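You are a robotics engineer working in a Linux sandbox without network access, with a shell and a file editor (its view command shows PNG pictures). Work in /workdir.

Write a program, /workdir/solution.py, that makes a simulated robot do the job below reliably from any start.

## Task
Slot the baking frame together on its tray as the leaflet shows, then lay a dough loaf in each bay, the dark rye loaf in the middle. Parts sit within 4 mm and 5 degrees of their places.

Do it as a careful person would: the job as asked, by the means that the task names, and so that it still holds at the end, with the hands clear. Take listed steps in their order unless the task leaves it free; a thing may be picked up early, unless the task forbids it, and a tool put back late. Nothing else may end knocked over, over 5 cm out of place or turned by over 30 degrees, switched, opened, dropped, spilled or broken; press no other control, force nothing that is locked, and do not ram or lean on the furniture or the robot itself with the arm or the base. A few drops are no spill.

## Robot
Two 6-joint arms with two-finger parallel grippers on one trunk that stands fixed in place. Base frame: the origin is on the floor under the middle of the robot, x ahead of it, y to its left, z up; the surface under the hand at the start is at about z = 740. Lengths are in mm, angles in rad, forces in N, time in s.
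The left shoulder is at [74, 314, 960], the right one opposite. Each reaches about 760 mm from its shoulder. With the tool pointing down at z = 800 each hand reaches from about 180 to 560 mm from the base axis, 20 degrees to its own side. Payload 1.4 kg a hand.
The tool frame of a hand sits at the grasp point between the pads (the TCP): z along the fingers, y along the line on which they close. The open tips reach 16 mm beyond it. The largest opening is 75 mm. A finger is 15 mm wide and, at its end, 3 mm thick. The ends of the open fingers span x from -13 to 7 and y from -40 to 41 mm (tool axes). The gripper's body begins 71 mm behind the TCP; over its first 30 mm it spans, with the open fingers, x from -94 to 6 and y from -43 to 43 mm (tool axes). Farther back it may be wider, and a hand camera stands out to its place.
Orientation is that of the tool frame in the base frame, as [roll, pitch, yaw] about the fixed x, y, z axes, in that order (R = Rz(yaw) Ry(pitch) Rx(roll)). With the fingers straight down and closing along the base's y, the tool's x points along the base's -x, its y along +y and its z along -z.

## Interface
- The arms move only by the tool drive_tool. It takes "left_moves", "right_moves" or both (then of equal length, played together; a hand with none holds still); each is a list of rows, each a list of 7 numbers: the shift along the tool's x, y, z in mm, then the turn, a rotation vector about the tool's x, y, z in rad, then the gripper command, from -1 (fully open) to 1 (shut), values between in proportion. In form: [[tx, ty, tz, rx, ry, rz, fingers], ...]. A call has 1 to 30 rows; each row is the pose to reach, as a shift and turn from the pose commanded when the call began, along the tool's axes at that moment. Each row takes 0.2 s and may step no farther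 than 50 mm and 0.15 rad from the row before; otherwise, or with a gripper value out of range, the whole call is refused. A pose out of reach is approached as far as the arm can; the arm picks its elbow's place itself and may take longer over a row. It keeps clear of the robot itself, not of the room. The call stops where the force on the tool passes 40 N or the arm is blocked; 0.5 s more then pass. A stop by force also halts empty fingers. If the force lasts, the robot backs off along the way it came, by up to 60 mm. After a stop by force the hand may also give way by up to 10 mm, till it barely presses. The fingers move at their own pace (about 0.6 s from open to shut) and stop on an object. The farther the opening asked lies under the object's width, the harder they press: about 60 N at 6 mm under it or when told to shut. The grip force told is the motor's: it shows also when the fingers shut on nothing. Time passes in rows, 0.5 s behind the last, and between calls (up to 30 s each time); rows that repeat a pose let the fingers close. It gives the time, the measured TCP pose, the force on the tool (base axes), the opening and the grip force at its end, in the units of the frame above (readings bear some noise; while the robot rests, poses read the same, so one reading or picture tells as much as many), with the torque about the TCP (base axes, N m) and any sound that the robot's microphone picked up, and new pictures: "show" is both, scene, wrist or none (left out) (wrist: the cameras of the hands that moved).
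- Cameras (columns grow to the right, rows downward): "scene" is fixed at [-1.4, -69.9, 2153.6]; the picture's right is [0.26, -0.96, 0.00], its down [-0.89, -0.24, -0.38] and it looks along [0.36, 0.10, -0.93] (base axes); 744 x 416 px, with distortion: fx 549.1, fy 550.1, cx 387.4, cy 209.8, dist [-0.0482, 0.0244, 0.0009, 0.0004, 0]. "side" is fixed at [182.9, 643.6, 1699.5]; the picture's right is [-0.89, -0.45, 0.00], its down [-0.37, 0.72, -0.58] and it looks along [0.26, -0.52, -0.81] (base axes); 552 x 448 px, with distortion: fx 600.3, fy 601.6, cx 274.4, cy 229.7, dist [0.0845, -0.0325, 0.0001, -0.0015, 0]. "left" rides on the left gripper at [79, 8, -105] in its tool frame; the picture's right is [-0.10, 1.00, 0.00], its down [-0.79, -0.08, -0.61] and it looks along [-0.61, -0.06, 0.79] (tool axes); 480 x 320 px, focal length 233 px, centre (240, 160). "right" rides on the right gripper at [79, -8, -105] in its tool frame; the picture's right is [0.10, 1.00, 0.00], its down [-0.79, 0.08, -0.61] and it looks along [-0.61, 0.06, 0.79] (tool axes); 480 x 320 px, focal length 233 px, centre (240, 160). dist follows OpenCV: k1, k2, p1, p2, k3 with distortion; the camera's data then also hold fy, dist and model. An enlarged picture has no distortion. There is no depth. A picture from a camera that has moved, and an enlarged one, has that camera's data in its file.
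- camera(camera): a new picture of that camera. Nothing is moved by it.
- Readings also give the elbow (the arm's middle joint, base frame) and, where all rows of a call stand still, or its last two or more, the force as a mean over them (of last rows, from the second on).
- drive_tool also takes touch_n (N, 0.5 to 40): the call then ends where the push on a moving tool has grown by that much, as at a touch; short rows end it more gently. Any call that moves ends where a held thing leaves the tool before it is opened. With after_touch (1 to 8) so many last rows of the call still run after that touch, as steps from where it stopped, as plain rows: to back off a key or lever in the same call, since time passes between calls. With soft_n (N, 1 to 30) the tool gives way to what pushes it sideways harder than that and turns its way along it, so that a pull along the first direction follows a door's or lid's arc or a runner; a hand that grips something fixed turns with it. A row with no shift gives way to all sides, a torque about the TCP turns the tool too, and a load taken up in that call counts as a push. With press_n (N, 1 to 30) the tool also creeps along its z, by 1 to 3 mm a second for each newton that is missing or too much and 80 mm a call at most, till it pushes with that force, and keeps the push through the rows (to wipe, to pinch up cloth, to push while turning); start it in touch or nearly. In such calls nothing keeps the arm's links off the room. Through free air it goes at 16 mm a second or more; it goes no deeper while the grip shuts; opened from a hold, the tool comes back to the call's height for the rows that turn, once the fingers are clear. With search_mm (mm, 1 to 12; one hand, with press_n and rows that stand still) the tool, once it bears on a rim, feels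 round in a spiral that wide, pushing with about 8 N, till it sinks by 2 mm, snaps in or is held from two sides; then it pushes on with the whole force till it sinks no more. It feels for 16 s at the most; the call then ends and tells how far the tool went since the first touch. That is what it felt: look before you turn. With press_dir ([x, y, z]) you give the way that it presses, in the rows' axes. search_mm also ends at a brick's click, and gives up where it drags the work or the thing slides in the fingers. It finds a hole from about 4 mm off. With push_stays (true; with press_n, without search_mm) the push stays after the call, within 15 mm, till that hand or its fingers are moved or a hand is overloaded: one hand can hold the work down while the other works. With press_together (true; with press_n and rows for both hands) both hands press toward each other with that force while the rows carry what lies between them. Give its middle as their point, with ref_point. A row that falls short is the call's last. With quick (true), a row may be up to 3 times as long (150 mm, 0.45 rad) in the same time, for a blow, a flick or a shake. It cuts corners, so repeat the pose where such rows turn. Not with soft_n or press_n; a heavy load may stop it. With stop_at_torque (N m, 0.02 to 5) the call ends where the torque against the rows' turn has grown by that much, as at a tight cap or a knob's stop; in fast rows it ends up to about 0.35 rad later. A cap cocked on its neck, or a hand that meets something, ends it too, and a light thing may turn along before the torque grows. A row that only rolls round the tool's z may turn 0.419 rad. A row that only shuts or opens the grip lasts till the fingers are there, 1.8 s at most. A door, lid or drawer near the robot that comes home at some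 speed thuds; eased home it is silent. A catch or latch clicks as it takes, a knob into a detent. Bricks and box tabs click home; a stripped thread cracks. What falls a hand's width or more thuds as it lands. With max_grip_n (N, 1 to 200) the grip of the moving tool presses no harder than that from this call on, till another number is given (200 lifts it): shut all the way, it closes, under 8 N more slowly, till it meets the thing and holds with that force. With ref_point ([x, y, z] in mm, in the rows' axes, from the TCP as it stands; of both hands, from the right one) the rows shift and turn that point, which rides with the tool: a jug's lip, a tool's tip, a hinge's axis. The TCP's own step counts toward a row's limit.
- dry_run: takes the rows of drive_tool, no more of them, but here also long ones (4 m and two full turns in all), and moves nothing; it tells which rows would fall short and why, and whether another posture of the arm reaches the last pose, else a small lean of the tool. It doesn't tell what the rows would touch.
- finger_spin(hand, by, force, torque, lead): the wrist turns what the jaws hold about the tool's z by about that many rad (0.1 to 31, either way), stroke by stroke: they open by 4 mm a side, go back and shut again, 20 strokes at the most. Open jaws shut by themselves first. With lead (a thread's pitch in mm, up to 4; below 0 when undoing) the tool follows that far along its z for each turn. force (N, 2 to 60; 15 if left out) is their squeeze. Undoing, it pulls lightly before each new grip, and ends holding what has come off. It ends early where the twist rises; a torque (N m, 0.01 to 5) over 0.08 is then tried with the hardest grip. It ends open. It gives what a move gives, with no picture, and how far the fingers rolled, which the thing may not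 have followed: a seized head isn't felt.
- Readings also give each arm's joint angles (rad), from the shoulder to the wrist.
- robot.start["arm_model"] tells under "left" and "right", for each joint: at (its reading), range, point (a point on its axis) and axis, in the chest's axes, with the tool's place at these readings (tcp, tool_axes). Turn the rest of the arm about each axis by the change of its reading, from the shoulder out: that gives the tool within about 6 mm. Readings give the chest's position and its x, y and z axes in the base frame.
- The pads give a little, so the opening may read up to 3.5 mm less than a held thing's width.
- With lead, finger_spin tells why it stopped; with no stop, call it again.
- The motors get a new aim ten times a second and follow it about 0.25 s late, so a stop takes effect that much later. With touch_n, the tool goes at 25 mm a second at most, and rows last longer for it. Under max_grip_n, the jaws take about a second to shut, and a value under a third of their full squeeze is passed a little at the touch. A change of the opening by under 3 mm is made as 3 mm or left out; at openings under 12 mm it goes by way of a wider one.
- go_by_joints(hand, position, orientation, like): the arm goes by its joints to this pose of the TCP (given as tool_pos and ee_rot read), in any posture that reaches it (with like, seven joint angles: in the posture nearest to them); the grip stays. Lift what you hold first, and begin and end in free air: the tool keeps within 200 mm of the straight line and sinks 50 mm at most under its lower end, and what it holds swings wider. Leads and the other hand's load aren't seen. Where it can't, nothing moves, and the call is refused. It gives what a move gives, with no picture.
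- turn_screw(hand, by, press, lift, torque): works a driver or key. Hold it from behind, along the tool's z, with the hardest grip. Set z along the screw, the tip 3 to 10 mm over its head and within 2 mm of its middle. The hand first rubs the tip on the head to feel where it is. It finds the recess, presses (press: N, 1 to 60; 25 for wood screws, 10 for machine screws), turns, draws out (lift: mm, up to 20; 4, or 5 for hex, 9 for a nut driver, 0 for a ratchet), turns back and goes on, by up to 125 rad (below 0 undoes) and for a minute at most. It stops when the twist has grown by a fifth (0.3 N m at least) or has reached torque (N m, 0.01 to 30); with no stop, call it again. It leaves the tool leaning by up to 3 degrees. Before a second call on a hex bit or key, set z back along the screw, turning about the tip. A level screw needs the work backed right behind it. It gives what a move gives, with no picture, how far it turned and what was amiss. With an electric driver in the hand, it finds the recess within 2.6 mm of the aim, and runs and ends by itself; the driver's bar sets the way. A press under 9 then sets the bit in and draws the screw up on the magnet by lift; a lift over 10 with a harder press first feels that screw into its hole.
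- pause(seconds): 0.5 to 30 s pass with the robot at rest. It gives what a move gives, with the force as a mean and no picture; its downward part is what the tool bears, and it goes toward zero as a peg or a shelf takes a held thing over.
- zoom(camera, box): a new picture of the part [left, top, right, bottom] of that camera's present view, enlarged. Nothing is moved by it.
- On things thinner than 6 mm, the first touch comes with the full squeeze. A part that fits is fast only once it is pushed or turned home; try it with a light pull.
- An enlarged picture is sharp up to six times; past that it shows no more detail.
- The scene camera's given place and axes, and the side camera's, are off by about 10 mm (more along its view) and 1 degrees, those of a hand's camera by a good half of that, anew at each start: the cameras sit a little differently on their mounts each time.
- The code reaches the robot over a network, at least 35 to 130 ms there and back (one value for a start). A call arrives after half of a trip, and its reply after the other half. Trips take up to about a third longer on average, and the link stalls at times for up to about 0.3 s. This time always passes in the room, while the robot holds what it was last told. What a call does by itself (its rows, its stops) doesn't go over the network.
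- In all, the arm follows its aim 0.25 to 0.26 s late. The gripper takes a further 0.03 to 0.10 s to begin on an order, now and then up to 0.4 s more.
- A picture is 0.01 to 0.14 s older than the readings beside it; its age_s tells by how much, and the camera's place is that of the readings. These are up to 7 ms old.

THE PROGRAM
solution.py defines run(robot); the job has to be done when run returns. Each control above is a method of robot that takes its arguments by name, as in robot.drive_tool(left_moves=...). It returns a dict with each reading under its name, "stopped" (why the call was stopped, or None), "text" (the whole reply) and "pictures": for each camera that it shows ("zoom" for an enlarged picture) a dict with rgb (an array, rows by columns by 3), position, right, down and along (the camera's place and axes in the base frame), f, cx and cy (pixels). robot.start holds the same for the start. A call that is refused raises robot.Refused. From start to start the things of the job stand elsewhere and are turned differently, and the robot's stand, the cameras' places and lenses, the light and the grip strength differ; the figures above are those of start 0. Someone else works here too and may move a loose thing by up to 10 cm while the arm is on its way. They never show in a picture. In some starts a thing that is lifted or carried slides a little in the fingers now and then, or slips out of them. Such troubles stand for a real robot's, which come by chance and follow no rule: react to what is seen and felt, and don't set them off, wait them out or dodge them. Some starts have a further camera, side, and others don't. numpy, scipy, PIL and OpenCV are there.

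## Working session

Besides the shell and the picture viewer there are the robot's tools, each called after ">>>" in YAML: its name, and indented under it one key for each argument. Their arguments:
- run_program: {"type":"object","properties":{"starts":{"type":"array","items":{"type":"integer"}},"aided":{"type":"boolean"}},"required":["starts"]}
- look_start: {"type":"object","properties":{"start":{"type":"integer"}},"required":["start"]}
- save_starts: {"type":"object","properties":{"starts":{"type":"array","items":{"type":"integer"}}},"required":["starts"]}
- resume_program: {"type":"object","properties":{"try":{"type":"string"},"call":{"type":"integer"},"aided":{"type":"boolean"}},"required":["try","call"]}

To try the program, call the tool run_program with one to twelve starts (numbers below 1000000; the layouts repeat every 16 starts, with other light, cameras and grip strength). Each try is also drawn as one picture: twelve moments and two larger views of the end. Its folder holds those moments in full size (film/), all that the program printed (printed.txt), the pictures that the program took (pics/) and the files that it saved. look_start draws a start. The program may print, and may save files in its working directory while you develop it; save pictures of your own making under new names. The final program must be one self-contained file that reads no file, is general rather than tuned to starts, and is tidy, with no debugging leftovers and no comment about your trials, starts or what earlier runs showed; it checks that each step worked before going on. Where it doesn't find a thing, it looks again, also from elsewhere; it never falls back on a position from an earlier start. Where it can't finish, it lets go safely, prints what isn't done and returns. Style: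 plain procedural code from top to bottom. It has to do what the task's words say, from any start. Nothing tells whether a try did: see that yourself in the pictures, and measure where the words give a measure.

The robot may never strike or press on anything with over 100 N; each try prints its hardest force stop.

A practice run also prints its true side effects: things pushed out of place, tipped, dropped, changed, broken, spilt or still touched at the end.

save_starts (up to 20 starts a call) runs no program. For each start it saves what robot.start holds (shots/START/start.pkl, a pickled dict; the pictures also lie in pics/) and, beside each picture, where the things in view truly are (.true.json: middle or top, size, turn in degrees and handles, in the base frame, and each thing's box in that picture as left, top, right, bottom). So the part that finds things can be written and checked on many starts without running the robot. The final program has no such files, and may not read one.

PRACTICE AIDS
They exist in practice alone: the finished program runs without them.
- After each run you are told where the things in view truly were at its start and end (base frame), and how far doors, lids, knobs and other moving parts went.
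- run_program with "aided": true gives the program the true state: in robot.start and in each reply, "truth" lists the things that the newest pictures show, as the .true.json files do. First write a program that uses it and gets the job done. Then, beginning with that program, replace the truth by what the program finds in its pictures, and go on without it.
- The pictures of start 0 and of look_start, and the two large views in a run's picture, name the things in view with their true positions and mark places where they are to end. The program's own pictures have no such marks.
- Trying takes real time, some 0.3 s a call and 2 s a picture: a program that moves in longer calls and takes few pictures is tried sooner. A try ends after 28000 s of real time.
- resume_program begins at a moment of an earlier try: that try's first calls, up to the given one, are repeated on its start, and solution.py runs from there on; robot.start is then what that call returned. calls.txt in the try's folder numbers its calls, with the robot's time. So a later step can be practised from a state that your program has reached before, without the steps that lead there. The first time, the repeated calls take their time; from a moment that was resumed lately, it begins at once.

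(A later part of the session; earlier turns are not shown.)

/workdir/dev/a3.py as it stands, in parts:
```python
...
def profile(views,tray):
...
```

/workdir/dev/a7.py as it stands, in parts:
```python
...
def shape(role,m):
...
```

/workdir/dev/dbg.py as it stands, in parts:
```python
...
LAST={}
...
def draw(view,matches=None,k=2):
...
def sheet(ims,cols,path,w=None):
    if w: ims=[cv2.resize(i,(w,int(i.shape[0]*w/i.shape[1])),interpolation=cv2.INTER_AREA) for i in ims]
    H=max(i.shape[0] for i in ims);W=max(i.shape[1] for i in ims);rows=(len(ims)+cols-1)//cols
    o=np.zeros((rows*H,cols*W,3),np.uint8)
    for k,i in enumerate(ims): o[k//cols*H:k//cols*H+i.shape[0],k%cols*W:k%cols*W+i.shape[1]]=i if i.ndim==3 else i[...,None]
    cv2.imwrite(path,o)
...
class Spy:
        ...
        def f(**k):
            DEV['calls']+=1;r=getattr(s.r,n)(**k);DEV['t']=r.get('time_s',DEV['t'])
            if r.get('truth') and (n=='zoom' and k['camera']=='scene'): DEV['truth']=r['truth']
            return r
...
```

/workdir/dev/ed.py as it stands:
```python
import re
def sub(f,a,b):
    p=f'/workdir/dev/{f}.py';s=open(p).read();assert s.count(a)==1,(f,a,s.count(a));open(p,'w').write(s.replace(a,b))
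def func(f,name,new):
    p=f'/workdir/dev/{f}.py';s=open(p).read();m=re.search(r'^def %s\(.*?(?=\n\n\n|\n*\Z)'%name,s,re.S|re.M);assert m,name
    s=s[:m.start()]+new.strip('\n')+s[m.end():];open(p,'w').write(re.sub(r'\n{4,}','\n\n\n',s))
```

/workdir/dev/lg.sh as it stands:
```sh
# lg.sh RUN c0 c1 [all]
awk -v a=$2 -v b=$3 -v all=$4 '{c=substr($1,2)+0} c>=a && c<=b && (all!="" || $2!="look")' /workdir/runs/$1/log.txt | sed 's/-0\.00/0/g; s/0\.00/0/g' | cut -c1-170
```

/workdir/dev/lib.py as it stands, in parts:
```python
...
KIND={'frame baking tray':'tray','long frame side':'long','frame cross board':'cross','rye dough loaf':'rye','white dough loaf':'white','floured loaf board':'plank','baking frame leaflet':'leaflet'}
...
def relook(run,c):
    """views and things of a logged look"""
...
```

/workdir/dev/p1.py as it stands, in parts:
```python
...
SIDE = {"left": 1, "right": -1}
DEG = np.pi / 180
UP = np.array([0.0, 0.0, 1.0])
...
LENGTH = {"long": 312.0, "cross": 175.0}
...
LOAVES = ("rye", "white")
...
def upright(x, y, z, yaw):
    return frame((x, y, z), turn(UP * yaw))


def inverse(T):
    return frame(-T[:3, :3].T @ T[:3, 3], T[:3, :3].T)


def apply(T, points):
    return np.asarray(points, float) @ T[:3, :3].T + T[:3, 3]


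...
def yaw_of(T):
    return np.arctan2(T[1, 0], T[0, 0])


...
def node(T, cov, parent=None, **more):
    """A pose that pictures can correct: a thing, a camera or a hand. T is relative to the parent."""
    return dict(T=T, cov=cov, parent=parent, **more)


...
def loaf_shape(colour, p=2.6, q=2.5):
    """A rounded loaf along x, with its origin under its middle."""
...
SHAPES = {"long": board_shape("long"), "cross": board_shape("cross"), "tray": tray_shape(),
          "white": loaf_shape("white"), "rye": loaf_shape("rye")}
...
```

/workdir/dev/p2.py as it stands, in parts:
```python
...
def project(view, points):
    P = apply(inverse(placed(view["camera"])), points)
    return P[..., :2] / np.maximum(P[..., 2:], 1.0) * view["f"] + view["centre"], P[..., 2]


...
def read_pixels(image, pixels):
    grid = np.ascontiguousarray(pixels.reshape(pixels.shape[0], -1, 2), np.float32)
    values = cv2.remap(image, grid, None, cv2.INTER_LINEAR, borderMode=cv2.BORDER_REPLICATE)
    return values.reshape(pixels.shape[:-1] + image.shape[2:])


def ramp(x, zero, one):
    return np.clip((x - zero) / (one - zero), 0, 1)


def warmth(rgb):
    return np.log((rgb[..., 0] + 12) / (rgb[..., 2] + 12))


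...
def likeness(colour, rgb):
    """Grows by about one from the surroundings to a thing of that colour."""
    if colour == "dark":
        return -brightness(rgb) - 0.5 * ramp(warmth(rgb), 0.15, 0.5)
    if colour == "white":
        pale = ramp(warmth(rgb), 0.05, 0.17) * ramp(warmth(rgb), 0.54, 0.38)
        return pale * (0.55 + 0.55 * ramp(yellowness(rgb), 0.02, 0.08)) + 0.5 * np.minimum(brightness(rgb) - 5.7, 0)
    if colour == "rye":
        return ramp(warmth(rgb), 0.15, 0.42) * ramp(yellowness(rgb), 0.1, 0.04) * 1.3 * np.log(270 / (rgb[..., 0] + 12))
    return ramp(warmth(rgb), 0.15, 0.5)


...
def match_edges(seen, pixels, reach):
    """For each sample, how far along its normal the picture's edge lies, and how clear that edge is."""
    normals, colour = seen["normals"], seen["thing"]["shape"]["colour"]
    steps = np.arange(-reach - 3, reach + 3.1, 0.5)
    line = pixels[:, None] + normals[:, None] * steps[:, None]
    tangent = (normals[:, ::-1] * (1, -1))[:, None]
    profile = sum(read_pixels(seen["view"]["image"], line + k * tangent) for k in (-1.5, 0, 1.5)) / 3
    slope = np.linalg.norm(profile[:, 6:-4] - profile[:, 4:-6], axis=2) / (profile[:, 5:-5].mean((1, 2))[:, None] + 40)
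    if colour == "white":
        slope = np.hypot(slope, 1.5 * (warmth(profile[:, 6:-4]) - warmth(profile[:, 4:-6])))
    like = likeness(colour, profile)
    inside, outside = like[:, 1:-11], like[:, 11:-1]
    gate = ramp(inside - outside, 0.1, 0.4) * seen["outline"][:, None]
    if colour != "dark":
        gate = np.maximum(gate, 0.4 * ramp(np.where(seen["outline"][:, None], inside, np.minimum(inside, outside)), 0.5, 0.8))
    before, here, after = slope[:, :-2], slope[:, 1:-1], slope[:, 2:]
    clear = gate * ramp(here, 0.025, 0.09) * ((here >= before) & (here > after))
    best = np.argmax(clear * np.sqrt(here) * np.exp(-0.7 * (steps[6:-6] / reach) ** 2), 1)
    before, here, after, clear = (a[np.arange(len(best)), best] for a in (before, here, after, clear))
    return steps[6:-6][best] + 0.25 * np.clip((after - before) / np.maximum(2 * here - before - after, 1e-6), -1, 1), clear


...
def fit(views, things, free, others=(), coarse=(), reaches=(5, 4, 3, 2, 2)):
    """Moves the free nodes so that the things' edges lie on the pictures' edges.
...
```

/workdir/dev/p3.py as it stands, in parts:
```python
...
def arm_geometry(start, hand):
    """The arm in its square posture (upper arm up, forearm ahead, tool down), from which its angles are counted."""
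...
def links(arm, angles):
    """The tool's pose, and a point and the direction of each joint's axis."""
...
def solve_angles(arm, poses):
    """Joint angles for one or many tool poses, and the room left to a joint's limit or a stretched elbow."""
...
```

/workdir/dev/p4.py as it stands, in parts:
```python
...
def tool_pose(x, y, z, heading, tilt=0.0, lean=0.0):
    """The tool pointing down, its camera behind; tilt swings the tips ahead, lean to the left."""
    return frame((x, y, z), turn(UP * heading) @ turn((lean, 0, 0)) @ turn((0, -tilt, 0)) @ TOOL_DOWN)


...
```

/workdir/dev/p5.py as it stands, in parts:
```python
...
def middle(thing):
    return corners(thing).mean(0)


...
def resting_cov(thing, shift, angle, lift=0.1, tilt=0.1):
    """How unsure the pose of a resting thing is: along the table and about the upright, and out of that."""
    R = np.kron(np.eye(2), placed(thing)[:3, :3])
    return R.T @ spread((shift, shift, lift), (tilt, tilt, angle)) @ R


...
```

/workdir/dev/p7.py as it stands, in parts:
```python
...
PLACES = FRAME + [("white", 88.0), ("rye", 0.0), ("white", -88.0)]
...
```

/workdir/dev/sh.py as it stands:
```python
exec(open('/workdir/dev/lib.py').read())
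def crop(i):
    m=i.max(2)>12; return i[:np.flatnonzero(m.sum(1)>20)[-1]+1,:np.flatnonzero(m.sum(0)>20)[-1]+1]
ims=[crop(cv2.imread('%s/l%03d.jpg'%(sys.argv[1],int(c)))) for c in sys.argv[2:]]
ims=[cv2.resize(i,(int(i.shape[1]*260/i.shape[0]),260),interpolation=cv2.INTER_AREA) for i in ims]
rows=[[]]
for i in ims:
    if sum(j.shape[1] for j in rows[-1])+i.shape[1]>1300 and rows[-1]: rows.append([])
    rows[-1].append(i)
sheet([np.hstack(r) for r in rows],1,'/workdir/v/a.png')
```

```bash
cd /workdir; cat > dev/b4.py <<'E'
exec(open('/workdir/dev/lib.py').read())
np.set_printoptions(precision=1)
st=pickle.load(open('shots/0/start.pkl','rb'));R=[]
for run,cmax in (('012_start2',183),('012_start0',450),('012_start28',275),('012_start11',290),('012_start17',260),('012_start9',190),('011_start1',460),('011_start12',420)):
    M,L=pickle.load(open('runs/'+run+'/log.pkl','rb'))
    for h in SIDE:
        arm=arm_geometry(st,h);ms=[m for m in M if m['h']==h]
        for a,b,n in zip(ms,ms[1:],ms[2:]):
            dq=b['q']-a['q']
            if abs(dq).max()>.5 and n['c']==b['c']+1 and abs(n['q']-b['q']).max()>.02: continue
            T,points,axes=links(arm,b['q'])
            weights = [(1, 10, points[1:3].mean(0)), (2, 10, points[2:4].mean(0)), (3, 4, points[4]), (5, 9, apply(T, (-35, 0, -110)))]
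            load = [sum(w * np.cross(UP, at - points[j]) @ axes[j] for k, w, at in weights if k >= j) / 1000 for j in range(6)]
            held=(10<b['w']<13 or 42<b['w']<48)
            R.append([dq*1e3,(b['cmd']-b['q'])*1e3,load,[held*np.cross(UP,T[:3,3]-points[j])@axes[j]/1e3 for j in range(6)]])
R=np.array(R)
for j in range(6):
  for lo,hi in((3,12),(12,50),(50,3000)):
    dq,lag,load,held=R[:,:,j].T;k=(abs(dq)>lo)&(abs(dq)<hi);s=np.sign(dq);l=load-load.mean()
    A=np.c_[s,s*(abs(load)-abs(load).mean()),1+0*s,l,held][k];w=np.ones(k.sum())
    for _ in range(5): x=np.linalg.lstsq(A*w[:,None],lag[k]*w,rcond=1e-6)[0];r=lag[k]-A@x;w=1/np.sqrt(1+(r/5)**2)
    print(j,lo,k.sum(),x,'load %.1f±%.1f'%(load.mean(),load.std()),'mad %.1f'%(1.48*np.median(abs(r))))
arm=arm_geometry(st,'left');print(arm['limits'].T)
for z in (790,860,900,940):
  for t in (0,16,32): print(z,t,np.array([solve_angles(arm,tool_pose(74+r,314,z,0,t*DEG))[1] for r in range(180,700,40)]).round(2).tolist())
E
python dev/b4.py
```

```text
0 3 424 [ 4.6  0.  -0.4  0.   0. ] load 0.0±0.0 mad 3.6
0 12 132 [ 6.6  0.  -0.   0.   0. ] load 0.0±0.0 mad 2.1
0 50 245 [6.2 0.  0.1 0.  0. ] load 0.0±0.0 mad 2.1
1 3 219 [ 21.1  -1.1   2.3   3.4 -17.8] load 9.8±1.8 mad 15.8
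1 12 296 [ 24.3   3.6  -2.   -1.9 -12.3] load 9.8±1.8 mad 5.6
1 50 518 [ 25.3   4.3  -3.   -2.4 -13.4] load 9.8±1.8 mad 6.2
2 3 206 [ -2.2   0.6  -3.4  -0.7 -10.2] load 4.6±0.4 mad 8.5
2 12 299 [12.1  1.2 -3.4 -0.6  0.9] load 4.6±0.4 mad 6.7
2 50 526 [12.8  1.  -4.9 -1.8 -3.7] load 4.6±0.4 mad 8.2
3 3 433 [ 11.1   8.2  -0.6   4.5 -97.8] load 0.4±0.3 mad 6.8
3 12 317 [   9.1    5.5   -0.3    1.3 -107.3] load 0.4±0.3 mad 6.9
3 50 653 [  11.5    4.8   -0.1    3.2 -112.8] load 0.4±0.3 mad 6.1
4 3 642 [  11.2   19.7    0.7   -5.3 -136.7] load -0.0±0.1 mad 4.2
4 12 347 [  10.5   17.7    0.6  -11.8 -113.6] load -0.0±0.1 mad 4.2
4 50 164 [  11.1   14.     0.4  -15.4 -157.2] load -0.0±0.1 mad 2.8
5 3 486 [  9.   10.6  -0.1 -16.7 113.9] load -0.0±0.0 mad 2.8
5 12 162 [   9.4   33.8    0.2  -15.  -117.5] load -0.0±0.0 mad 3.1
5 50 260 [   9.9    8.3   -0.2  -25.4 -110. ] load -0.0±0.0 mad 3.1
[[-3.  -1.5 -1.5 -3.1 -1.5 -2.1]
 [ 2.6  2.1  1.5 -0.   1.5  2.1]]
790 0 [0.59, 0.76, 0.79, 0.69, 0.58, 0.46, 0.31, 0.08, -0.36, -0.7, -1.06, -1.44, -1.85]
790 16 [0.33, 0.48, 0.65, 0.82, 0.76, 0.65, 0.54, 0.41, 0.25, -0.1, -0.46, -0.81, -1.17]
790 32 [0.07, 0.21, 0.36, 0.52, 0.69, 0.82, 0.73, 0.63, 0.51, 0.37, 0.19, -0.24, -0.56]
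860 0 [0.72, 0.71, 0.67, 0.62, 0.52, 0.4, 0.23, -0.16, -0.47, -0.81, -1.17, -1.55, -1.96]
860 16 [0.5, 0.63, 0.78, 0.79, 0.7, 0.6, 0.48, 0.35, 0.16, -0.26, -0.58, -0.92, -1.29]
860 32 [0.27, 0.38, 0.5, 0.64, 0.8, 0.77, 0.68, 0.58, 0.46, 0.31, 0.1, -0.33, -0.66]
900 0 [0.54, 0.54, 0.52, 0.47, 0.4, 0.3, 0.14, -0.26, -0.57, -0.9, -1.26, -1.65, -2.05]
900 16 [0.63, 0.75, 0.81, 0.74, 0.65, 0.55, 0.43, 0.29, 0.06, -0.36, -0.67, -1.02, -1.38]
900 32 [0.41, 0.5, 0.61, 0.75, 0.81, 0.73, 0.64, 0.53, 0.41, 0.25, -0.03, -0.42, -0.75]
940 0 [0.37, 0.38, 0.36, 0.32, 0.25, 0.14, -0.07, -0.38, -0.69, -1.02, -1.38, -1.77, -2.17]
940 16 [0.57, 0.62, 0.64, 0.64, 0.59, 0.49, 0.36, 0.2, -0.18, -0.48, -0.8, -1.14, -1.51]
940 32 [0.57, 0.65, 0.75, 0.82, 0.75, 0.67, 0.58, 0.47, 0.35, 0.17, -0.23, -0.53, -0.86]
```

```bash
cd /workdir && python - <<'E'
import pickle
M,L=pickle.load(open('/workdir/runs/012_start0/log.pkl','rb'))
for t in L[-1]['truth'][:3]: print(t)
E
```

```text
{'name': 'frame baking tray', 'centre': [452.0, 8.0, 748.0], 'size': [334.0, 197.0, 16.0], 'yaw': -95.0, 'tilt': 0, 'foot_top_z': [740.0, 756.0]}
{'name': 'long frame side', 'centre': [511.0, -1.0, 771.0], 'size': [312.0, 12.0, 55.0], 'yaw': -96.0, 'tilt': 0, 'foot_top_z': [744.0, 799.0]}
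{'name': 'long frame side', 'centre': [384.0, 12.0, 771.0], 'size': [312.0, 12.0, 55.0], 'yaw': -96.0, 'tilt': 0, 'foot_top_z': [744.0, 799.0]}
```

```bash
cd /workdir && ls runs/012_start0 | grep -v jpg; ls runs/012_start0/film | head -20 | tr '\n' ' '; cat > dev/tr.py <<'E'
exec(open('/workdir/dev/lib.py').read())
def history(run):
    M,L=pickle.load(open(run+'/log.pkl','rb'));state={};tray=None;out=[]
    for l in L:
        if not l['truth']: continue
        for t in l['truth']:
            if KIND.get(t['name'])=='tray': tray=t
        if tray is None: continue
        yaw=tray['yaw']*DEG%np.pi
        mine=[yaw_of(T)%np.pi for k,T,h in l['things'] if k=='tray']
        T0=upright(*tray['centre'][:2],744,yaw);o=''
        for kind,at in PLACES:
            G=T0@(upright(0,at,0,0) if kind=='long' else upright(at,0,0,np.pi/2))
            for t in l['truth']:
                p=apply(inverse(G),t['centre'])
                if KIND.get(t['name'])==kind and np.hypot(*p[:2])<25 and t['foot_top_z'][0]<746:
                    e=np.r_[p[:2],(t['yaw']-yaw_of(G)/DEG+90)%180-90]
                    if (kind,at) not in state or abs(e-state[kind,at][0]).max()>1.6: o+=' %s%+d(%.1f %.1f %.0f)'%(kind[0],at,*e);state[kind,at]=[e,e]
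                    state[kind,at][1]=e
        if o: out.append('c%d%s'%(l['c'],o))
    return out,state
if __name__=='__main__':
    for run in sys.argv[2:]:
        out,state=history(run)
        if sys.argv[1]=='h': print('\n'.join(out))
        print(run[5:],'TRUE',' '.join('%s%.1f/%.0f'%(k[0],np.hypot(*state[k,a][1][:2]),abs(state[k,a][1][2])) if (k,a) in state else '--' for k,a in PLACES))
E
python dev/tr.py h runs/012_start0 runs/012_start11 runs/012_start2; python dev/tr.py f runs/011*
```

```text
calls.txt
film
film.png
log.pkl
log.txt
pics
printed.txt
solution.py
00_0s.png 01_69s.png 02_111s.png 03_158s.png 04_224s.png 05_309s.png 06_435s.png 07_603s.png 08_842s.png 09_990s.png 10_1159s.png 11_1326s.png c71 l-63(-0.7 2.2 0)
c79 l-63(-0.4 -0.8 0)
c116 l+63(-0.5 -0.3 0)
c163 c-132(-0.6 1.5 0)
c202 c-44(-0.9 1.1 0)
c243 c+44(-2.3 1.6 0)
c284 c+132(-2.6 1.3 0)
c331 c-132(-0.5 -0.5 0)
c386 w+88(-1.6 2.5 -1)
c412 w+88(-5.5 1.2 -2)
c470 r+0(-3.7 -3.3 1)
c548 l-63(-6.9 4.7 -1) l+63(-6.0 5.2 -1) c-132(7.0 6.1 -1) c-44(5.6 6.7 -1) c+44(4.2 7.2 -1) c+132(2.9 6.8 -1) w-88(-2.7 0.1 1)
c588 w+88(-3.7 4.4 1)
c621 w+88(-3.9 6.3 3)
c656 l+63(-4.0 5.4 -1) c+44(4.4 5.2 -1) w+88(-2.7 4.4 1)
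c696 l-63(-2.9 5.0 -1) l+63(-1.0 5.7 -1) c-132(7.3 2.1 -1) c-44(6.0 1.7 -1) c+44(4.7 2.2 -1) c+132(2.4 1.7 -1) r+0(-3.1 0.7 5)
c734 c+132(2.2 3.7 -1)
c763 w+88(-4.7 4.3 1)
012_start0 TRUE l5.5/1 l5.0/1 c7.9/1 c6.5/1 c4.8/1 c4.3/1 w6.5/1 r3.2/5 w1.7/1
c60 l-63(0.3 0.4 0)
c88 l+63(-1.4 0.5 0)
c124 c-132(0.1 0.2 0)
c160 c-44(0.7 0.1 1)
c194 c+44(-0.7 -0.1 0)
c232 c+132(-0.1 -0.2 0)
c274 l+63(0.6 0.6 0) w+88(-2.4 -0.2 2)
c294 l-63(8.3 -0.2 0) c-132(0.3 -3.8 3) c-44(-0.1 -4.0 3) c+44(0.5 -4.0 3) c+132(0.1 -4.2 3)
c372 l-63(6.3 -0.3 0) r+0(0.2 -4.0 3)
c388 c-132(-0.8 -1.9 3) c-44(-0.2 -2.0 3) c+44(0.4 -2.0 3) c+132(1.0 -2.1 3) r+0(0.1 -2.0 3)
c430 l-63(3.3 -0.4 1) w-88(-1.5 -3.0 4)
012_start11 TRUE l3.4/1 l0.8/1 c3.4/2 c2.0/2 c2.1/2 c2.4/2 w2.4/2 r2.0/3 w3.3/4
c59 l-63(-0.2 2.4 0)
c66 l-63(-0.4 -0.6 0)
c128 l-63(-0.2 1.4 0)
c170 l+63(0.4 1.6 0)
c228 c-132(1.9 0.1 0)
c273 c-44(1.3 -0.0 0)
c312 c+44(0.7 -0.1 0)
c348 c+132(0.1 -0.2 -1)
c424 w+88(0.4 -0.1 -1)
c522 r+0(-2.4 12.1 4)
012_start2 TRUE l1.4/0 l1.4/0 c2.1/1 c1.3/1 c1.3/1 c0.2/0 w0.4/1 r12.4/4 --
011_start1 TRUE l0.8/1 l1.7/1 c2.2/1 c0.7/1 c0.7/1 c2.1/1 w0.6/1 r4.1/2 --
011_start12 TRUE l1.2/1 l0.7/1 c2.3/1 c0.5/1 c0.8/1 c1.5/1 w1.5/1 r4.2/3 --
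```

```bash
cd /workdir; cat > dev/b5.py <<'E'
exec(open('/workdir/dev/lib.py').read())
import functools
callpics=functools.lru_cache(None)(callpics)
S=[]
for run in ('runs/012_start0','runs/012_start2','runs/012_start11','runs/012_start28'):
    L=pickle.load(open(run+'/log.pkl','rb'))[1]
    for l in L:
        if not l['truth'] or l['tool'] is None: continue
        near=[i for i,(k,T,h) in enumerate(l['things']) if k in LOAVES and not h and np.linalg.norm((T-l['tool'])[:2,3])<120]
        if not near: continue
        views,things=relook(run,l['c'])
        for i in near:
            t=things[i];tr=[u for u in l['truth'] if KIND.get(u['name'])==t['kind'] and np.linalg.norm(middle(t)[:2]-u['centre'][:2])<40]
            if not tr or tr[0]['foot_top_z'][1]-tr[0]['foot_top_z'][0]>39.5 or tr[0]['tilt']>3: continue
            t['T']=upright(*middle(t)[:2],tr[0]['centre'][2]-19,yaw_of(t['T']))
            for v in views: v['image']=v['image'].astype(np.float16)
            S.append((run,l['c'],t['kind'],t['T'],views,[(o['kind'],o['T']) for o in things if o is not t],tr[0],l['truth']))
print(len(S));pickle.dump(S,open('/tmp/loafset.pkl','wb'))
E
python dev/b5.py; cat > dev/b6.py <<'E'
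exec(open('/workdir/dev/lib.py').read())
S=pickle.load(open('/tmp/loafset.pkl','rb'));R=[]
for run,c,kind,T,views,others,tr,_ in S:
    views=[dict(v,image=v['image'].astype(np.float32)) for v in views]
    t=node(T,None,kind=kind,shape=SHAPES[kind]);t['cov']=resting_cov(t,3,5,.02,.02);oth=[node(o,None,shape=SHAPES[k]) for k,o in others]
    fit(views,[t],[t],oth,reaches=(5,4,4))
    for s,tg,cl in LAST['m']:
        v=s['view'];eye=apply(inverse(t['T']),v['camera']['T'][:3,3]);d=project(v,apply(t['T'],s['points']))[1]
        for p,m,k in zip(s['points'],s['miss']*d/v['f'],cl): R.append((kind=='rye',T[2,3]==744,v['f']<300,p[0]*np.sign(eye[0]),abs(p[1]),p[2],m,k))
R=np.array(R);np.set_printoptions(precision=1)
bins=[-50,-44,-36,-22,0,22,36,44,50]
for rye in(0,1):
 for bay in(0,1):
  for hand in(0,1):
    r=R[(R[:,0]==rye)&(R[:,1]==bay)&(R[:,2]==hand)];o=''
    for a,b in zip(bins,bins[1:]):
        q=r[(r[:,3]>=a)&(r[:,3]<b)];g=q[q[:,7]>.2];o+=' %4.1f(z%2.0f %2.0f%%)'%(np.median(g[:,6]),np.median(q[:,5]),99*len(g)/max(1,len(q))) if len(g)>5 else ' '*14
    print(rye,bay,hand,'%5d'%len(r),o)
E
python dev/b6.py
```

```text
296
0 0 0   466  -0.6(z25 78%)  0.0(z25 94%)  0.2(z16 99%) -0.1(z14 99%) -0.2(z14 99%)  0.2(z13 99%)  0.2(z13 99%)  0.7(z13 99%)
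0 0 1  1226  -0.4(z27 99%) -0.8(z30 97%) -0.7(z32 88%) -0.7(z27 78%) -0.5(z24 83%)  0.1(z16 94%)  0.0(z10 97%)  0.1(z13 94%)
0 1 0  3031  -0.4(z24 89%) -0.5(z23 93%) -0.1(z22 98%) -0.0(z24 99%) -0.1(z24 98%) -0.0(z22 98%) -0.7(z16 98%) -0.9(z16 96%)
0 1 1  7227  -0.9(z27 99%) -0.3(z30 99%) -0.9(z28 99%) -0.6(z27 99%) -0.4(z24 98%)  0.1(z22 98%) -0.5(z16 99%) -0.4(z14 94%)
1 0 0   515   0.1(z22 99%) -0.0(z25 99%)  0.1(z25 97%)  0.2(z14 99%)  0.4(z14 98%)  0.5(z13 94%) -0.0(z13 87%)  0.5(z16 96%)
1 0 1   815  -0.8(z27 88%) -1.0(z30 95%) -1.0(z28 90%) -0.7(z25 85%) -0.4(z24 94%) -0.1(z19 97%) -0.6(z16 97%)  0.3(z14 96%)
1 1 0  1919  -0.0(z24 96%) -0.3(z25 99%) -0.3(z25 97%) -0.5(z24 96%) -0.2(z22 98%) -0.2(z19 98%) -0.7(z16 96%) -0.8(z16 97%)
1 1 1  4334  -0.8(z27 97%) -0.2(z30 95%)  0.2(z30 98%) -0.3(z30 98%) -0.5(z30 97%) -0.0(z27 98%) -0.3(z22 97%)  0.3(z16 95%)
```

```bash
cd /workdir && cat > dev/b7.py <<'E'
exec(open('/workdir/dev/lib.py').read())
S=pickle.load(open('/tmp/loafset.pkl','rb'));np.set_printoptions(precision=1)
for size,q in (((98,52,38),2.5),((97,51.5,37.5),2.35)):
  LOAF_SIZE=size;R=[];SH={k:loaf_shape(k,2.6,q) for k in LOAVES}
  for run,c,kind,T,views,others,tr,truth in S:
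    b=[u['centre'] for u in truth if KIND.get(u['name']) in LENGTH]
    if T[2,3]!=744 or len(views)<3 or len(b)<6: continue
    views=[dict(v,image=v['image'].astype(np.float32)) for v in views];oth=[node(o,None,shape=SHAPES[k]) for k,o in others]
    true=(np.array(tr['centre'])-np.mean(b,0)+np.mean([o[:3,3] for k,o in others if k in LENGTH],0))[:2];row=[T[:2,3]-true]
    for vs in (views,views[-1:],views[:2]):
        t=node(T,None,kind=kind,shape=SH[kind]);t['cov']=resting_cov(t,3,5,.02,.02);fit(vs,[t],[t],oth);row.append(t['T'][:2,3]-true if t['found']>20 else [np.nan]*2)
    R.append(np.ravel(row))
    if q<2.5 and np.nanmax(abs(R[-1]))>2.3: print(run[9:],c,kind,R[-1])
  print(len(R),np.sqrt(np.nanmean(np.square(R),0)))
E
python dev/b7.py
```

```text
78 [3.2 1.7 2.8 1.6 3.2 1.5 2.5 1.7]
start0 470 rye [-4.3  0.6 -3.   0.1 -3.   0.2  nan  nan]
start0 506 rye [-4.3  0.1 -3.4  0.   nan  nan -3.3  0.2]
start0 513 rye [-4.4  0.1 -3.8  0.   nan  nan -3.7  0.1]
start0 520 rye [-4.4  0.1 -3.1  0.3  nan  nan -3.1  0.3]
start0 530 rye [-4.4  0.  -3.8  0.1  nan  nan -3.8  0.1]
start0 540 rye [-4.4  0.2 -2.7  0.3  nan  nan -2.8  0.3]
start0 548 white [-7.7 -3.2 -7.8 -3.1  nan  nan  nan  nan]
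start0 548 rye [-11.3  -4.1  -8.3  -3.2   nan   nan  -8.5  -3.4]
start0 588 white [-3.7  1.1 -4.2 -0.1 -3.7 -0.9 -4.2  0.1]
start0 588 rye [ -7.3  -0.9 -10.9  -0.1  -7.8   0.8  -4.5  -1.4]
start0 621 white [-3.4  0.9 -3.4  0.6 -3.4 -0.3 -3.4  0.8]
start0 621 rye [-4.5 -0.5 -3.  -0.1 -4.   0.6 -3.2 -0.3]
start0 656 white [-4.   1.2 -4.   0.4 -3.8 -0.5 -3.9  0.7]
start0 656 rye [-3.6 -0.3 -2.7  0.5 -3.2  1.  -2.9  0.1]
start0 696 white [-3.5  1.6 -3.3  2.2  nan  nan -3.4  2.2]
start0 696 white [-3.5  2.9 -4.3  2.2 -3.9  1.5  nan  nan]
start0 696 rye [-3.   2.4 -2.3  2.7 -4.1  0.8 -2.2  2.9]
start0 734 white [-3.3  1.1 -3.2  0.7 -3.3 -0.3 -3.2  0.9]
start0 734 rye [-2.9  0.2 -2.  -0.7 -3.3  1.6 -2.  -0.7]
start0 763 white [-1.6  1.8 -2.4  0.6 -2.9 -0.3 -2.2  0.9]
start0 763 rye [-2.8 -0.1 -1.8 -0.7 -3.2  1.3 -1.8 -0.7]
start0 794 white [-1.4  1.8 -2.   0.8 -2.5  0.1 -1.6  1.2]
start0 794 rye [-2.3 -0.2 -1.5 -0.7 -3.4  1.4 -1.4 -0.7]
start2 441 white [-1.8 -1.9 -2.2 -0.7 -3.  -0.7 -1.1 -0.8]
start2 452 white [-2.  -1.6 -2.  -0.6 -2.4 -0.5 -2.1 -0.5]
start2 462 white [-2.  -1.5 -1.8 -0.7 -2.4 -0.6 -2.1 -0.7]
start2 472 white [-2.1 -1.4 -2.1 -0.6 -2.6 -0.5 -2.2 -0.5]
start2 522 white [-2.2 -1.6 -1.9 -0.6 -2.8 -0.5 -1.5 -0.8]
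start2 522 rye [-3.2 -0.9 -2.3 -0.5 -2.5 -0.8 -2.8 -0.1]
start11 347 white [-0.7  1.9 -0.4  2.2 -0.4  2.2 -0.5  2.3]
start11 388 white [-0.5 -2.4  0.5 -1.3 -0.8 -1.   1.3 -1.8]
start11 388 rye [-0.2 -3.5  0.7 -1.9 -1.7  0.3  0.6 -2. ]
start11 405 rye [-0.  -3.1 -1.2 -1.3 -1.1 -0.6  0.5 -2.4]
start11 410 rye [ 0.2 -2.7 -1.  -1.2 -1.  -0.6  0.9 -1.9]
start11 416 rye [ 0.1 -2.4  1.1 -1.1  0.1 -0.9  0.8 -1.7]
start28 442 white [-6.5  0.3 -4.4  0.4 -4.2  0.5  nan  nan]
start28 458 white [-5.7  0.3 -5.7 -0.1 -5.5 -0.6 -5.7  0.1]
start28 465 white [-3.7  0.2 -3.7 -0.2 -3.7 -0.9 -3.7  0. ]
start28 471 white [-3.6  0.2 -2.8 -0.2 -3.  -0.5 -3.5  0. ]
start28 478 white [-2.9  0.  -2.1 -0.3 -2.7 -0.6 -2.7 -0.1]
start28 492 white [-3.   0.2 -2.9  0.5 -2.8 -0.4 -2.8  0.6]
start28 492 rye [-2.3 -1.1 -1.9 -0.4 -1.6 -0.3 -2.6 -0.7]
start28 522 white [-2.5  0.6 -2.3  0.6 -2.6  0.  -2.4  0.6]
start28 522 rye [-5.4  0.4 -4.5  0.2 -3.   0.3 -5.3 -0.1]
start28 538 white [-2.4  0.6 -2.3  0.4 -2.5 -0.2 -2.3  0.5]
start28 538 rye [-3.5 -0.5 -1.9 -0.1 -2.7  0.4  0.8 -1.1]
start28 571 white [ 0.7 -2.4 -0.1 -1.2  0.1 -0.8 -0.  -1.2]
start28 571 rye [-3.3 -1.3  0.3 -1.2 -1.8  1.   0.4 -1.2]
start28 603 white [ 0.3 -2.2 -0.7 -1.  -2.3  0.8 -0.7 -1. ]
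start28 603 rye [-3.2 -1.6  0.4 -1.1  nan  nan  0.4 -1.1]
start28 639 white [ 0.3 -2.  -0.7 -0.8 -2.5  1.1 -0.7 -0.8]
start28 639 rye [-3.3 -1.1  0.5 -0.6 -1.6  1.8  0.6 -0.6]
start28 674 white [ 0.1 -2.5 -0.9 -1.3 -1.5  0.7 -0.9 -1.3]
start28 674 rye [-2.6  0.6  0.3 -0.1  nan  nan  0.3 -0.1]
start28 707 white [-0.3 -2.7 -1.2 -1.5 -2.1  0.2 -1.2 -1.5]
start28 707 rye [-2.9  0.2 -3.1  0.1  nan  nan -3.2  0.1]
start28 737 white [ 0.5 -2.6 -0.4 -1.4 -1.3  0.7 -0.4 -1.5]
start28 737 rye [-2.8  0.2 -0.2 -0.7  nan  nan -0.4 -0.6]
start28 775 white [ 0.2 -2.  -0.7 -0.8 -2.8  1.1 -0.7 -0.8]
start28 775 rye [-2.7  0.1  0.6 -1.  -1.4  1.9  0.5 -1.1]
78 [3.2 1.7 2.8 1.  2.6 0.8 2.5 1.2]
```

```bash
cd /workdir && cat > dev/cmp.py <<'E'
exec(open('/workdir/dev/lib.py').read())
L=pickle.load(open(sys.argv[1]+'/log.pkl','rb'))[1]
for l in L:
    if str(l['c']) in sys.argv[2:]:
        o=''
        for k,T,h in l['things']:
            m=apply(T,UP*SHAPES[k]['size'][2]/2);u=[u for u in l['truth'] if KIND.get(u['name'])==k and np.linalg.norm(m-u['centre'])<35]
            if u: u=min(u,key=lambda u:np.linalg.norm(m-u['centre']));o+=' %s%s(%.1f %.1f %.1f)'%(k[0],'*'*h,*(m-u['centre']))
        print(l['c'],o)
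E
python dev/cmp.py runs/012_start0 8 122 290 386 412 470; python dev/cmp.py runs/012_start2 8 354 424 441;  python dev/cmp.py runs/011_start1 8 311 376 457; python dev/sh.py runs/012_start0 412
```

```text
8  t(-17.2 -3.7 -0.0) l(-17.0 -5.7 0.5) c(-16.0 -4.0 0.5) c(-15.6 -2.9 0.5) l(-16.5 -6.0 0.5) c(-14.0 -3.3 0.5) c(-14.3 -3.4 0.5) w(-17.8 -5.5 -5.6) w(-24.5 -4.7 5.8) r(-19.4 -4.6 -5.3)
122  t(-16.9 -4.0 0.0) l(-16.9 -4.6 0.5) c(-15.8 -4.0 0.5) c(-15.5 -2.8 0.5) l(-17.4 -3.4 0.5) c(-14.2 -3.2 0.5) c(-14.8 -3.4 0.5) w(-17.8 -5.2 -4.6) w(-24.5 -4.5 5.5) r(-19.1 -4.6 -4.9)
290  t(-16.9 -3.5 -0.0) l(-17.1 -4.9 0.5) c(-18.1 -3.9 0.5) c(-17.3 -4.0 0.5) l(-16.7 -3.6 0.5) c(-16.1 -4.0 0.5) c(-17.1 -3.7 0.5) w(-18.0 -5.2 -3.8) w(-24.1 -4.5 4.7) r(-19.4 -4.4 -3.6)
386  t(-16.8 -3.2 -0.0) l(-17.1 -4.8 0.5) c(-18.6 -4.7 -0.5) c(-17.7 -3.8 -0.5) l(-17.0 -3.8 0.5) c(-15.9 -3.6 0.5) c(-17.1 -4.7 -0.5) w(-18.8 -4.4 -0.0) w(-24.1 -4.5 4.5) r(-19.5 -4.4 -3.2)
412  t(-16.6 -3.2 -0.0) l(-17.0 -4.8 0.5) c(-18.4 -4.6 0.5) c(-17.1 -3.7 0.5) l(-16.6 -3.5 0.5) c(-15.7 -3.3 -0.5) c(-16.8 -4.4 -0.5) w(-18.3 -1.8 -0.0) w(-24.1 -4.5 4.5) r(-19.5 -4.4 -3.2)
470  t(-16.9 -3.2 -0.0) l(-17.1 -4.6 0.5) c(-18.7 -5.2 0.5) c(-17.5 -4.5 0.5) l(-16.8 -3.4 0.5) c(-16.7 -3.3 -0.5) c(-17.1 -3.9 0.5) w(-18.5 -2.4 -0.0) w(-24.1 -4.4 4.3) r(-21.6 -3.5 0.0)
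8  t(-4.2 14.7 0.0) l(-2.6 17.0 0.5) l(-2.5 18.0 0.5) c(-6.8 16.1 0.5) c(-9.4 16.0 0.5) c(-7.4 16.4 0.5) c(-8.7 16.2 0.5) w(1.1 16.9 -6.1) w(3.3 14.6 4.0) r(-1.9 16.0 -7.5)
354  t(-4.0 14.5 0.0) l(-3.1 14.9 0.6) l(-3.1 13.5 0.5) c(-5.4 14.7 0.5) c(-4.0 14.4 0.5) c(-3.1 14.0 0.5) w(2.1 15.9 -4.0) w(3.1 15.1 3.6) r(1.1 14.1 -3.5) c(-1.8 14.0 0.5)
424  t(-3.7 13.5 0.0) l(-3.0 15.3 0.6) l(-3.9 13.4 0.5) c(-5.7 14.9 0.5) c(-3.9 14.7 0.5) c(-3.2 14.4 -0.5) w(-5.2 12.4 -0.0) w(3.0 15.0 3.4) r(1.2 14.0 -3.4) c(-1.8 14.5 -0.4)
441  t(-3.9 13.6 0.0) l(-3.2 15.7 0.6) l(-3.4 13.3 0.5) c(-5.8 15.0 0.5) c(-4.0 14.8 0.5) c(-3.3 14.6 -0.5) w(-5.4 12.8 -0.0) w(3.0 15.0 3.4) r*(-2.6 14.6 -4.4) c(-2.0 14.7 -0.4)
8  t(30.8 5.9 0.0) l(31.7 5.1 0.5) l(30.6 4.8 0.5) c(33.1 5.2 0.5) c(33.6 5.1 0.5) c(31.9 5.4 0.5) c(32.9 6.0 0.5) w(28.7 4.0 -6.2) w(29.0 3.2 -0.4) r(31.7 7.2 0.7)
311  t(30.1 6.4 0.0) l(29.8 5.7 0.6) l(30.5 4.6 0.6) c(30.5 5.4 0.5) c(31.2 5.4 0.5) c(29.1 5.7 0.5) c(29.9 5.4 0.5) w(28.6 5.0 -3.9) w(29.2 3.4 -0.7) r(30.2 7.0 -1.7)
376  t(30.5 6.1 0.0) l(29.8 6.0 0.6) l(30.7 5.2 0.6) c(30.8 5.6 0.5) c(31.1 6.0 -0.5) c(29.1 4.8 0.5) c(30.1 5.6 0.5) w(31.2 6.2 -3.6) w(28.9 3.7 -1.6) r(29.1 5.2 -3.8)
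457  t(30.4 6.1 0.0) l(29.7 6.0 0.6) l(30.6 5.4 0.6) c(30.7 5.7 0.5) c(31.2 6.0 -0.5) c(29.3 4.8 0.5) c(30.2 5.9 0.5) w(31.2 6.2 -3.8) w(27.7 5.4 -2.6) r(30.0 5.2 -3.8)
```

View /workdir/runs/012_start0/l412.jpg

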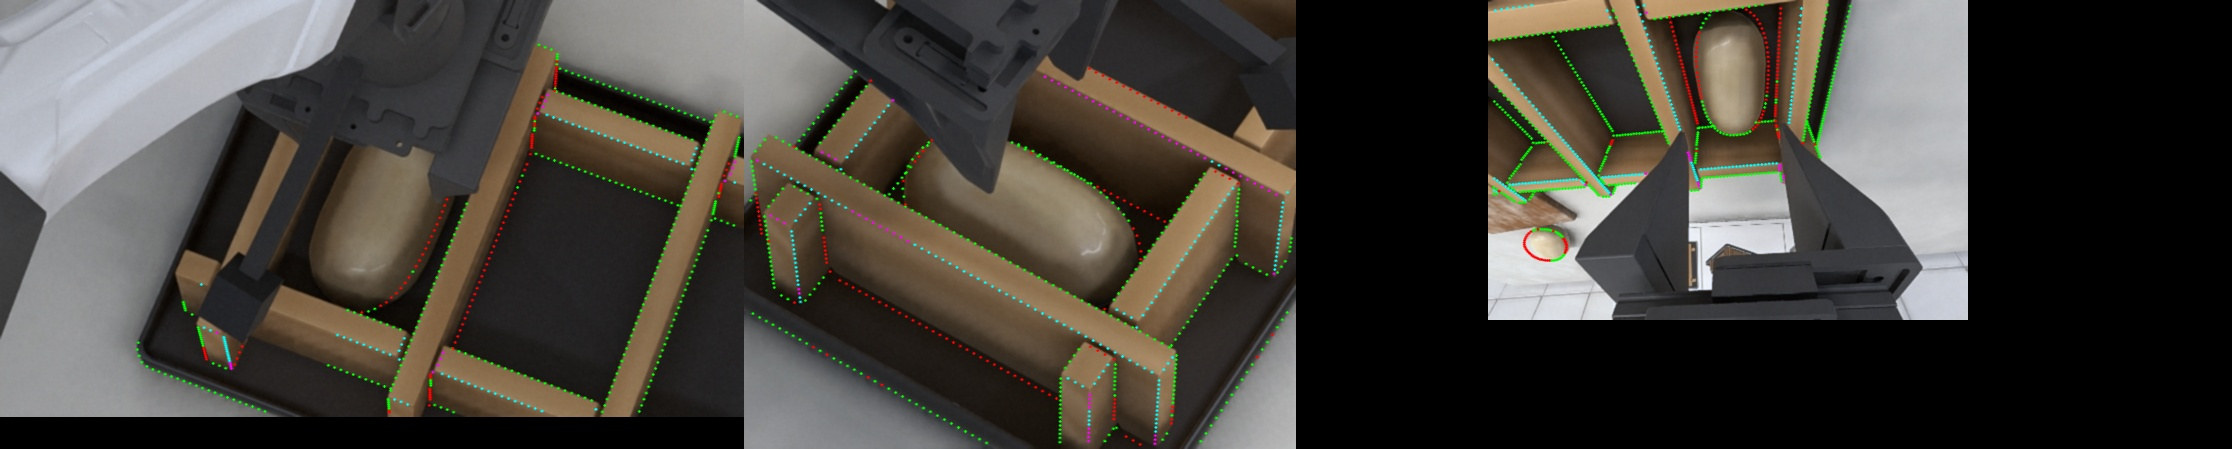

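```bash
cd /workdir && cat > dev/b8.py <<'E'
exec(open('/workdir/dev/lib.py').read())
ims=[]
for run,c,k in (('012_start0',470,2),('012_start0',796,0),('012_start2',522,2),('012_start11',372,2),('012_start28',492,2),('012_start28',492,0),('011_start1',457,0),('011_start12',415,2)):
    try: views,things=relook('runs/'+run,c)
    except: views,things=relook('runs/'+run,794)
    v=views[k];t=[t for t in things if t['kind']=='rye'][0];G=t['T']
    u,w=np.meshgrid(np.arange(-70,70,.8),np.arange(-135,135,.8),indexing='ij')
    im=read_pixels(v['image'],project(v,apply(G,np.dstack([u,w,0*u+22])))[0])
    ims+=[np.clip(im[...,::-1]*1.5,0,255).astype(np.uint8)]+[np.clip(x,0,255).astype(np.uint8) for x in (warmth(im)*380,(np.log(im[...,0]+12)-3)*100)]
sheet(ims,3,'v/a.png')
E
python dev/b8.py
```

```text
(no output)
```

View /workdir/v/a.png

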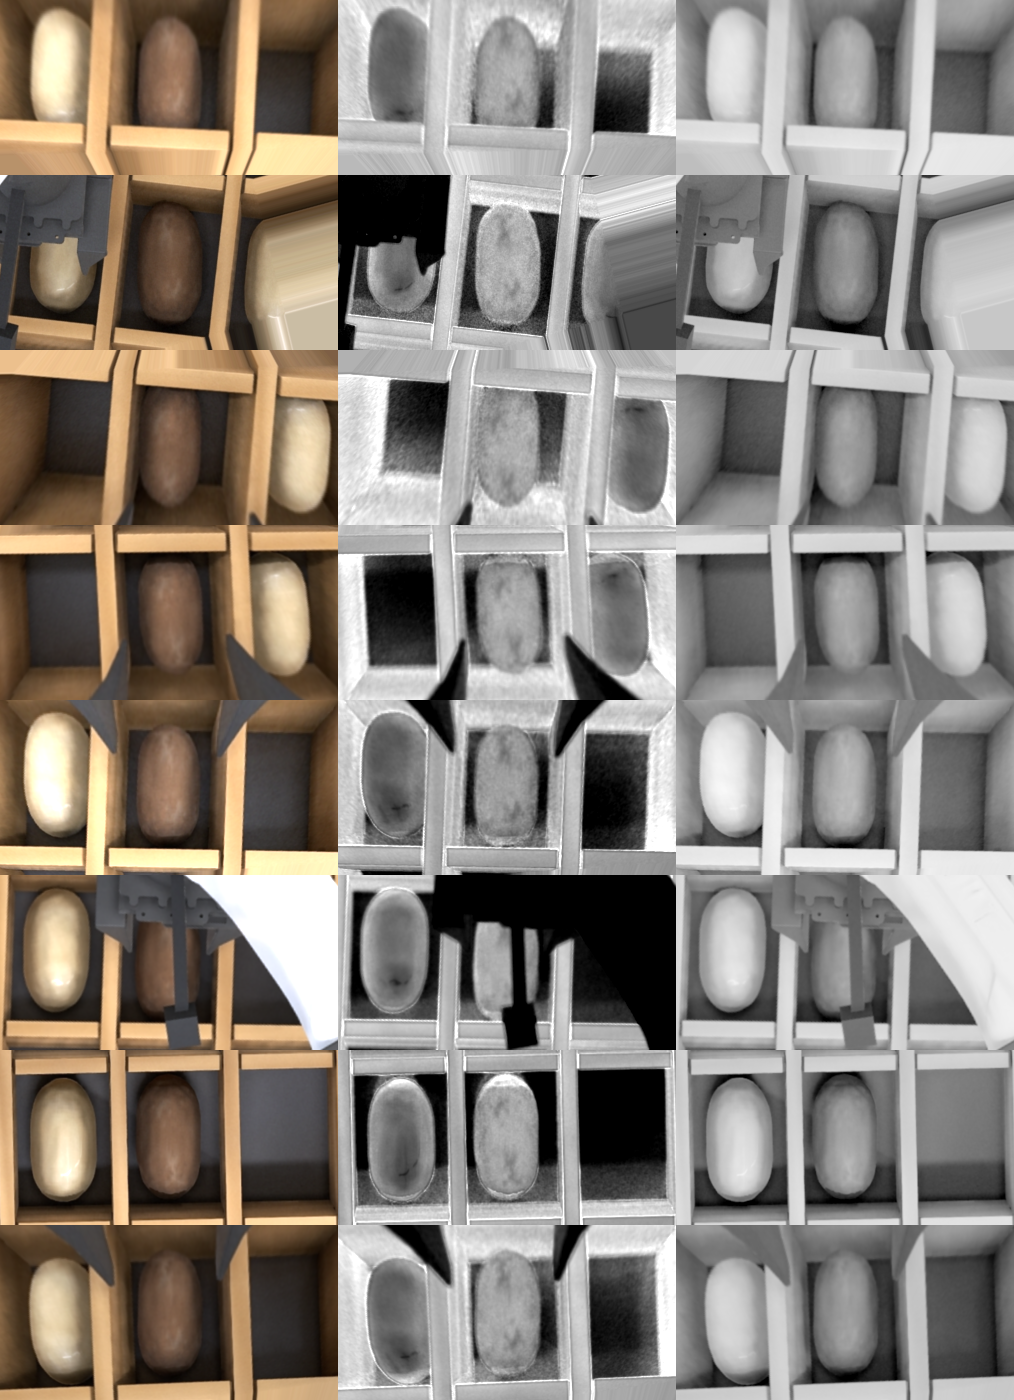

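```bash
cd /workdir && python - <<'E'
exec(open('/workdir/dev/ed.py').read())
sub('p2',"""    if colour == "white":
        slope = np.hypot(slope, 1.5 * (warmth(profile[:, 6:-4]) - warmth(profile[:, 4:-6])))
""","")
sub('p2',"""    if colour != "dark":
        gate = np.maximum(""","""    if colour in LOAVES:
        warm = warmth(profile)
        slope = np.hypot(0.7 * slope, 1.7 * (warm[:, 6:-4] - warm[:, 4:-6]))
        gate = np.maximum(gate, ramp(warm[:, 1:-11] - warm[:, 11:-1], 0.05, 0.15) * ramp(warm[:, 11:-1], 0.4, 0.25))
    if colour != "dark":
        gate = np.maximum(""")
E
cat > dev/b7.py <<'E'
exec(open('/workdir/dev/lib.py').read())
S=pickle.load(open('/tmp/loafset.pkl','rb'));np.set_printoptions(precision=1)
for size,q in (((98,52,38),2.5),((97.5,51.5,37.5),2.35)):
  LOAF_SIZE=size;R=[];SH={k:loaf_shape(k,2.6,q) for k in LOAVES};ims=[];K=[]
  for run,c,kind,T,views,others,tr,truth in S:
    b=[u['centre'] for u in truth if KIND.get(u['name']) in LENGTH]
    if T[2,3]!=744 or len(views)<3 or len(b)<6 or c==548: continue
    views=[dict(v,image=v['image'].astype(np.float32)) for v in views];oth=[node(o,None,shape=SHAPES[k]) for k,o in others]
    true=(np.array(tr['centre'])-np.mean(b,0)+np.mean([o[:3,3] for k,o in others if k in LENGTH],0))[:2];row=[]
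    for vs in (views,views[-1:],views[1:2],views[:1]):
        t=node(T,None,kind=kind,shape=SH[kind]);t['cov']=resting_cov(t,3,5,.02,.02);fit(vs,[t],[t],oth);row.append(t['T'][:2,3]-true if t['found']>25 else [np.nan]*2)
        if vs is views and len(R)%9==0:
            for v in vs[::2]:
                p=project(v,middle(t))[0].astype(int)*2;r=int(130*v['f']/project(v,middle(t))[1]);im=draw(v)[max(0,p[1]-r):max(0,p[1]+r),max(0,p[0]-r):max(0,p[0]+r)]
                if min(im.shape[:2])>r: ims.append(cv2.resize(im,(230,230),interpolation=cv2.INTER_AREA))
    R.append(np.ravel(row));K.append(run[9:]+kind)
  R=np.array(R);K=np.array(K)
  for k in sorted(set(K)): print(k,(K==k).sum(),np.nanmean(R[K==k],0))
  print(len(R),np.sqrt(np.nanmean(np.square(R),0)))
sheet(ims[:15],5,'v/a.png')
E
python dev/b7.py 2>/dev/null
```

```text
start0rye 13 [-3.6 -0.1 -3.6  1.4 -3.   3.8 -3.3 -0.6]
start0white 14 [-2.2  1.3 -2.8 -0.3 -2.8  1.8 -1.6 -0.3]
start11rye 6 [-0.5 -2.2 -2.4 -0.1  0.5 -3.4  0.3 -2.8]
start11white 8 [-0.6 -1.3 -1.5 -0.4 -1.  -2.9  nan  nan]
start28rye 10 [-1.  -0.7 -3.   0.2  0.8 -2.  -1.5  0.6]
start28white 15 [-1.7 -0.9 -3.6 -0.2  0.3 -2.4 -2.8  0.8]
start2rye 1 [-2.9 -1.  -3.1 -1.2  nan  nan  nan  nan]
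start2white 9 [-1.9 -1.3 -3.  -1.6  nan  nan -1.5 -0. ]
76 [2.5 1.5 3.2 1.1 2.  2.3 2.4 1.2]
start0rye 13 [-3.3 -0.1 -3.3  1.  -2.7  2.9 -3.1 -0.6]
start0white 14 [-2.   0.8 -2.8 -0.3 -2.9  1.  -2.2 -0.4]
start11rye 6 [-0.2 -1.2 -1.  -0.2  0.8 -1.7  0.3 -2.5]
start11white 8 [-0.5 -0.4 -1.  -0.1 -0.4 -1.5  nan  nan]
start28rye 10 [-0.7 -0.4 -2.1  0.7  0.2 -0.9 -0.7  0.2]
start28white 15 [-1.9 -0.5 -2.8  0.2 -0.5 -1.2 -3.1  0.3]
start2rye 1 [-1.9 -0.4 -2.1 -0.7  nan  nan  nan  nan]
start2white 9 [-1.4 -0.5 -2.6 -0.4  nan  nan -1.  -0.6]
76 [2.3 1.  2.7 0.8 1.9 1.3 2.4 1.3]
```

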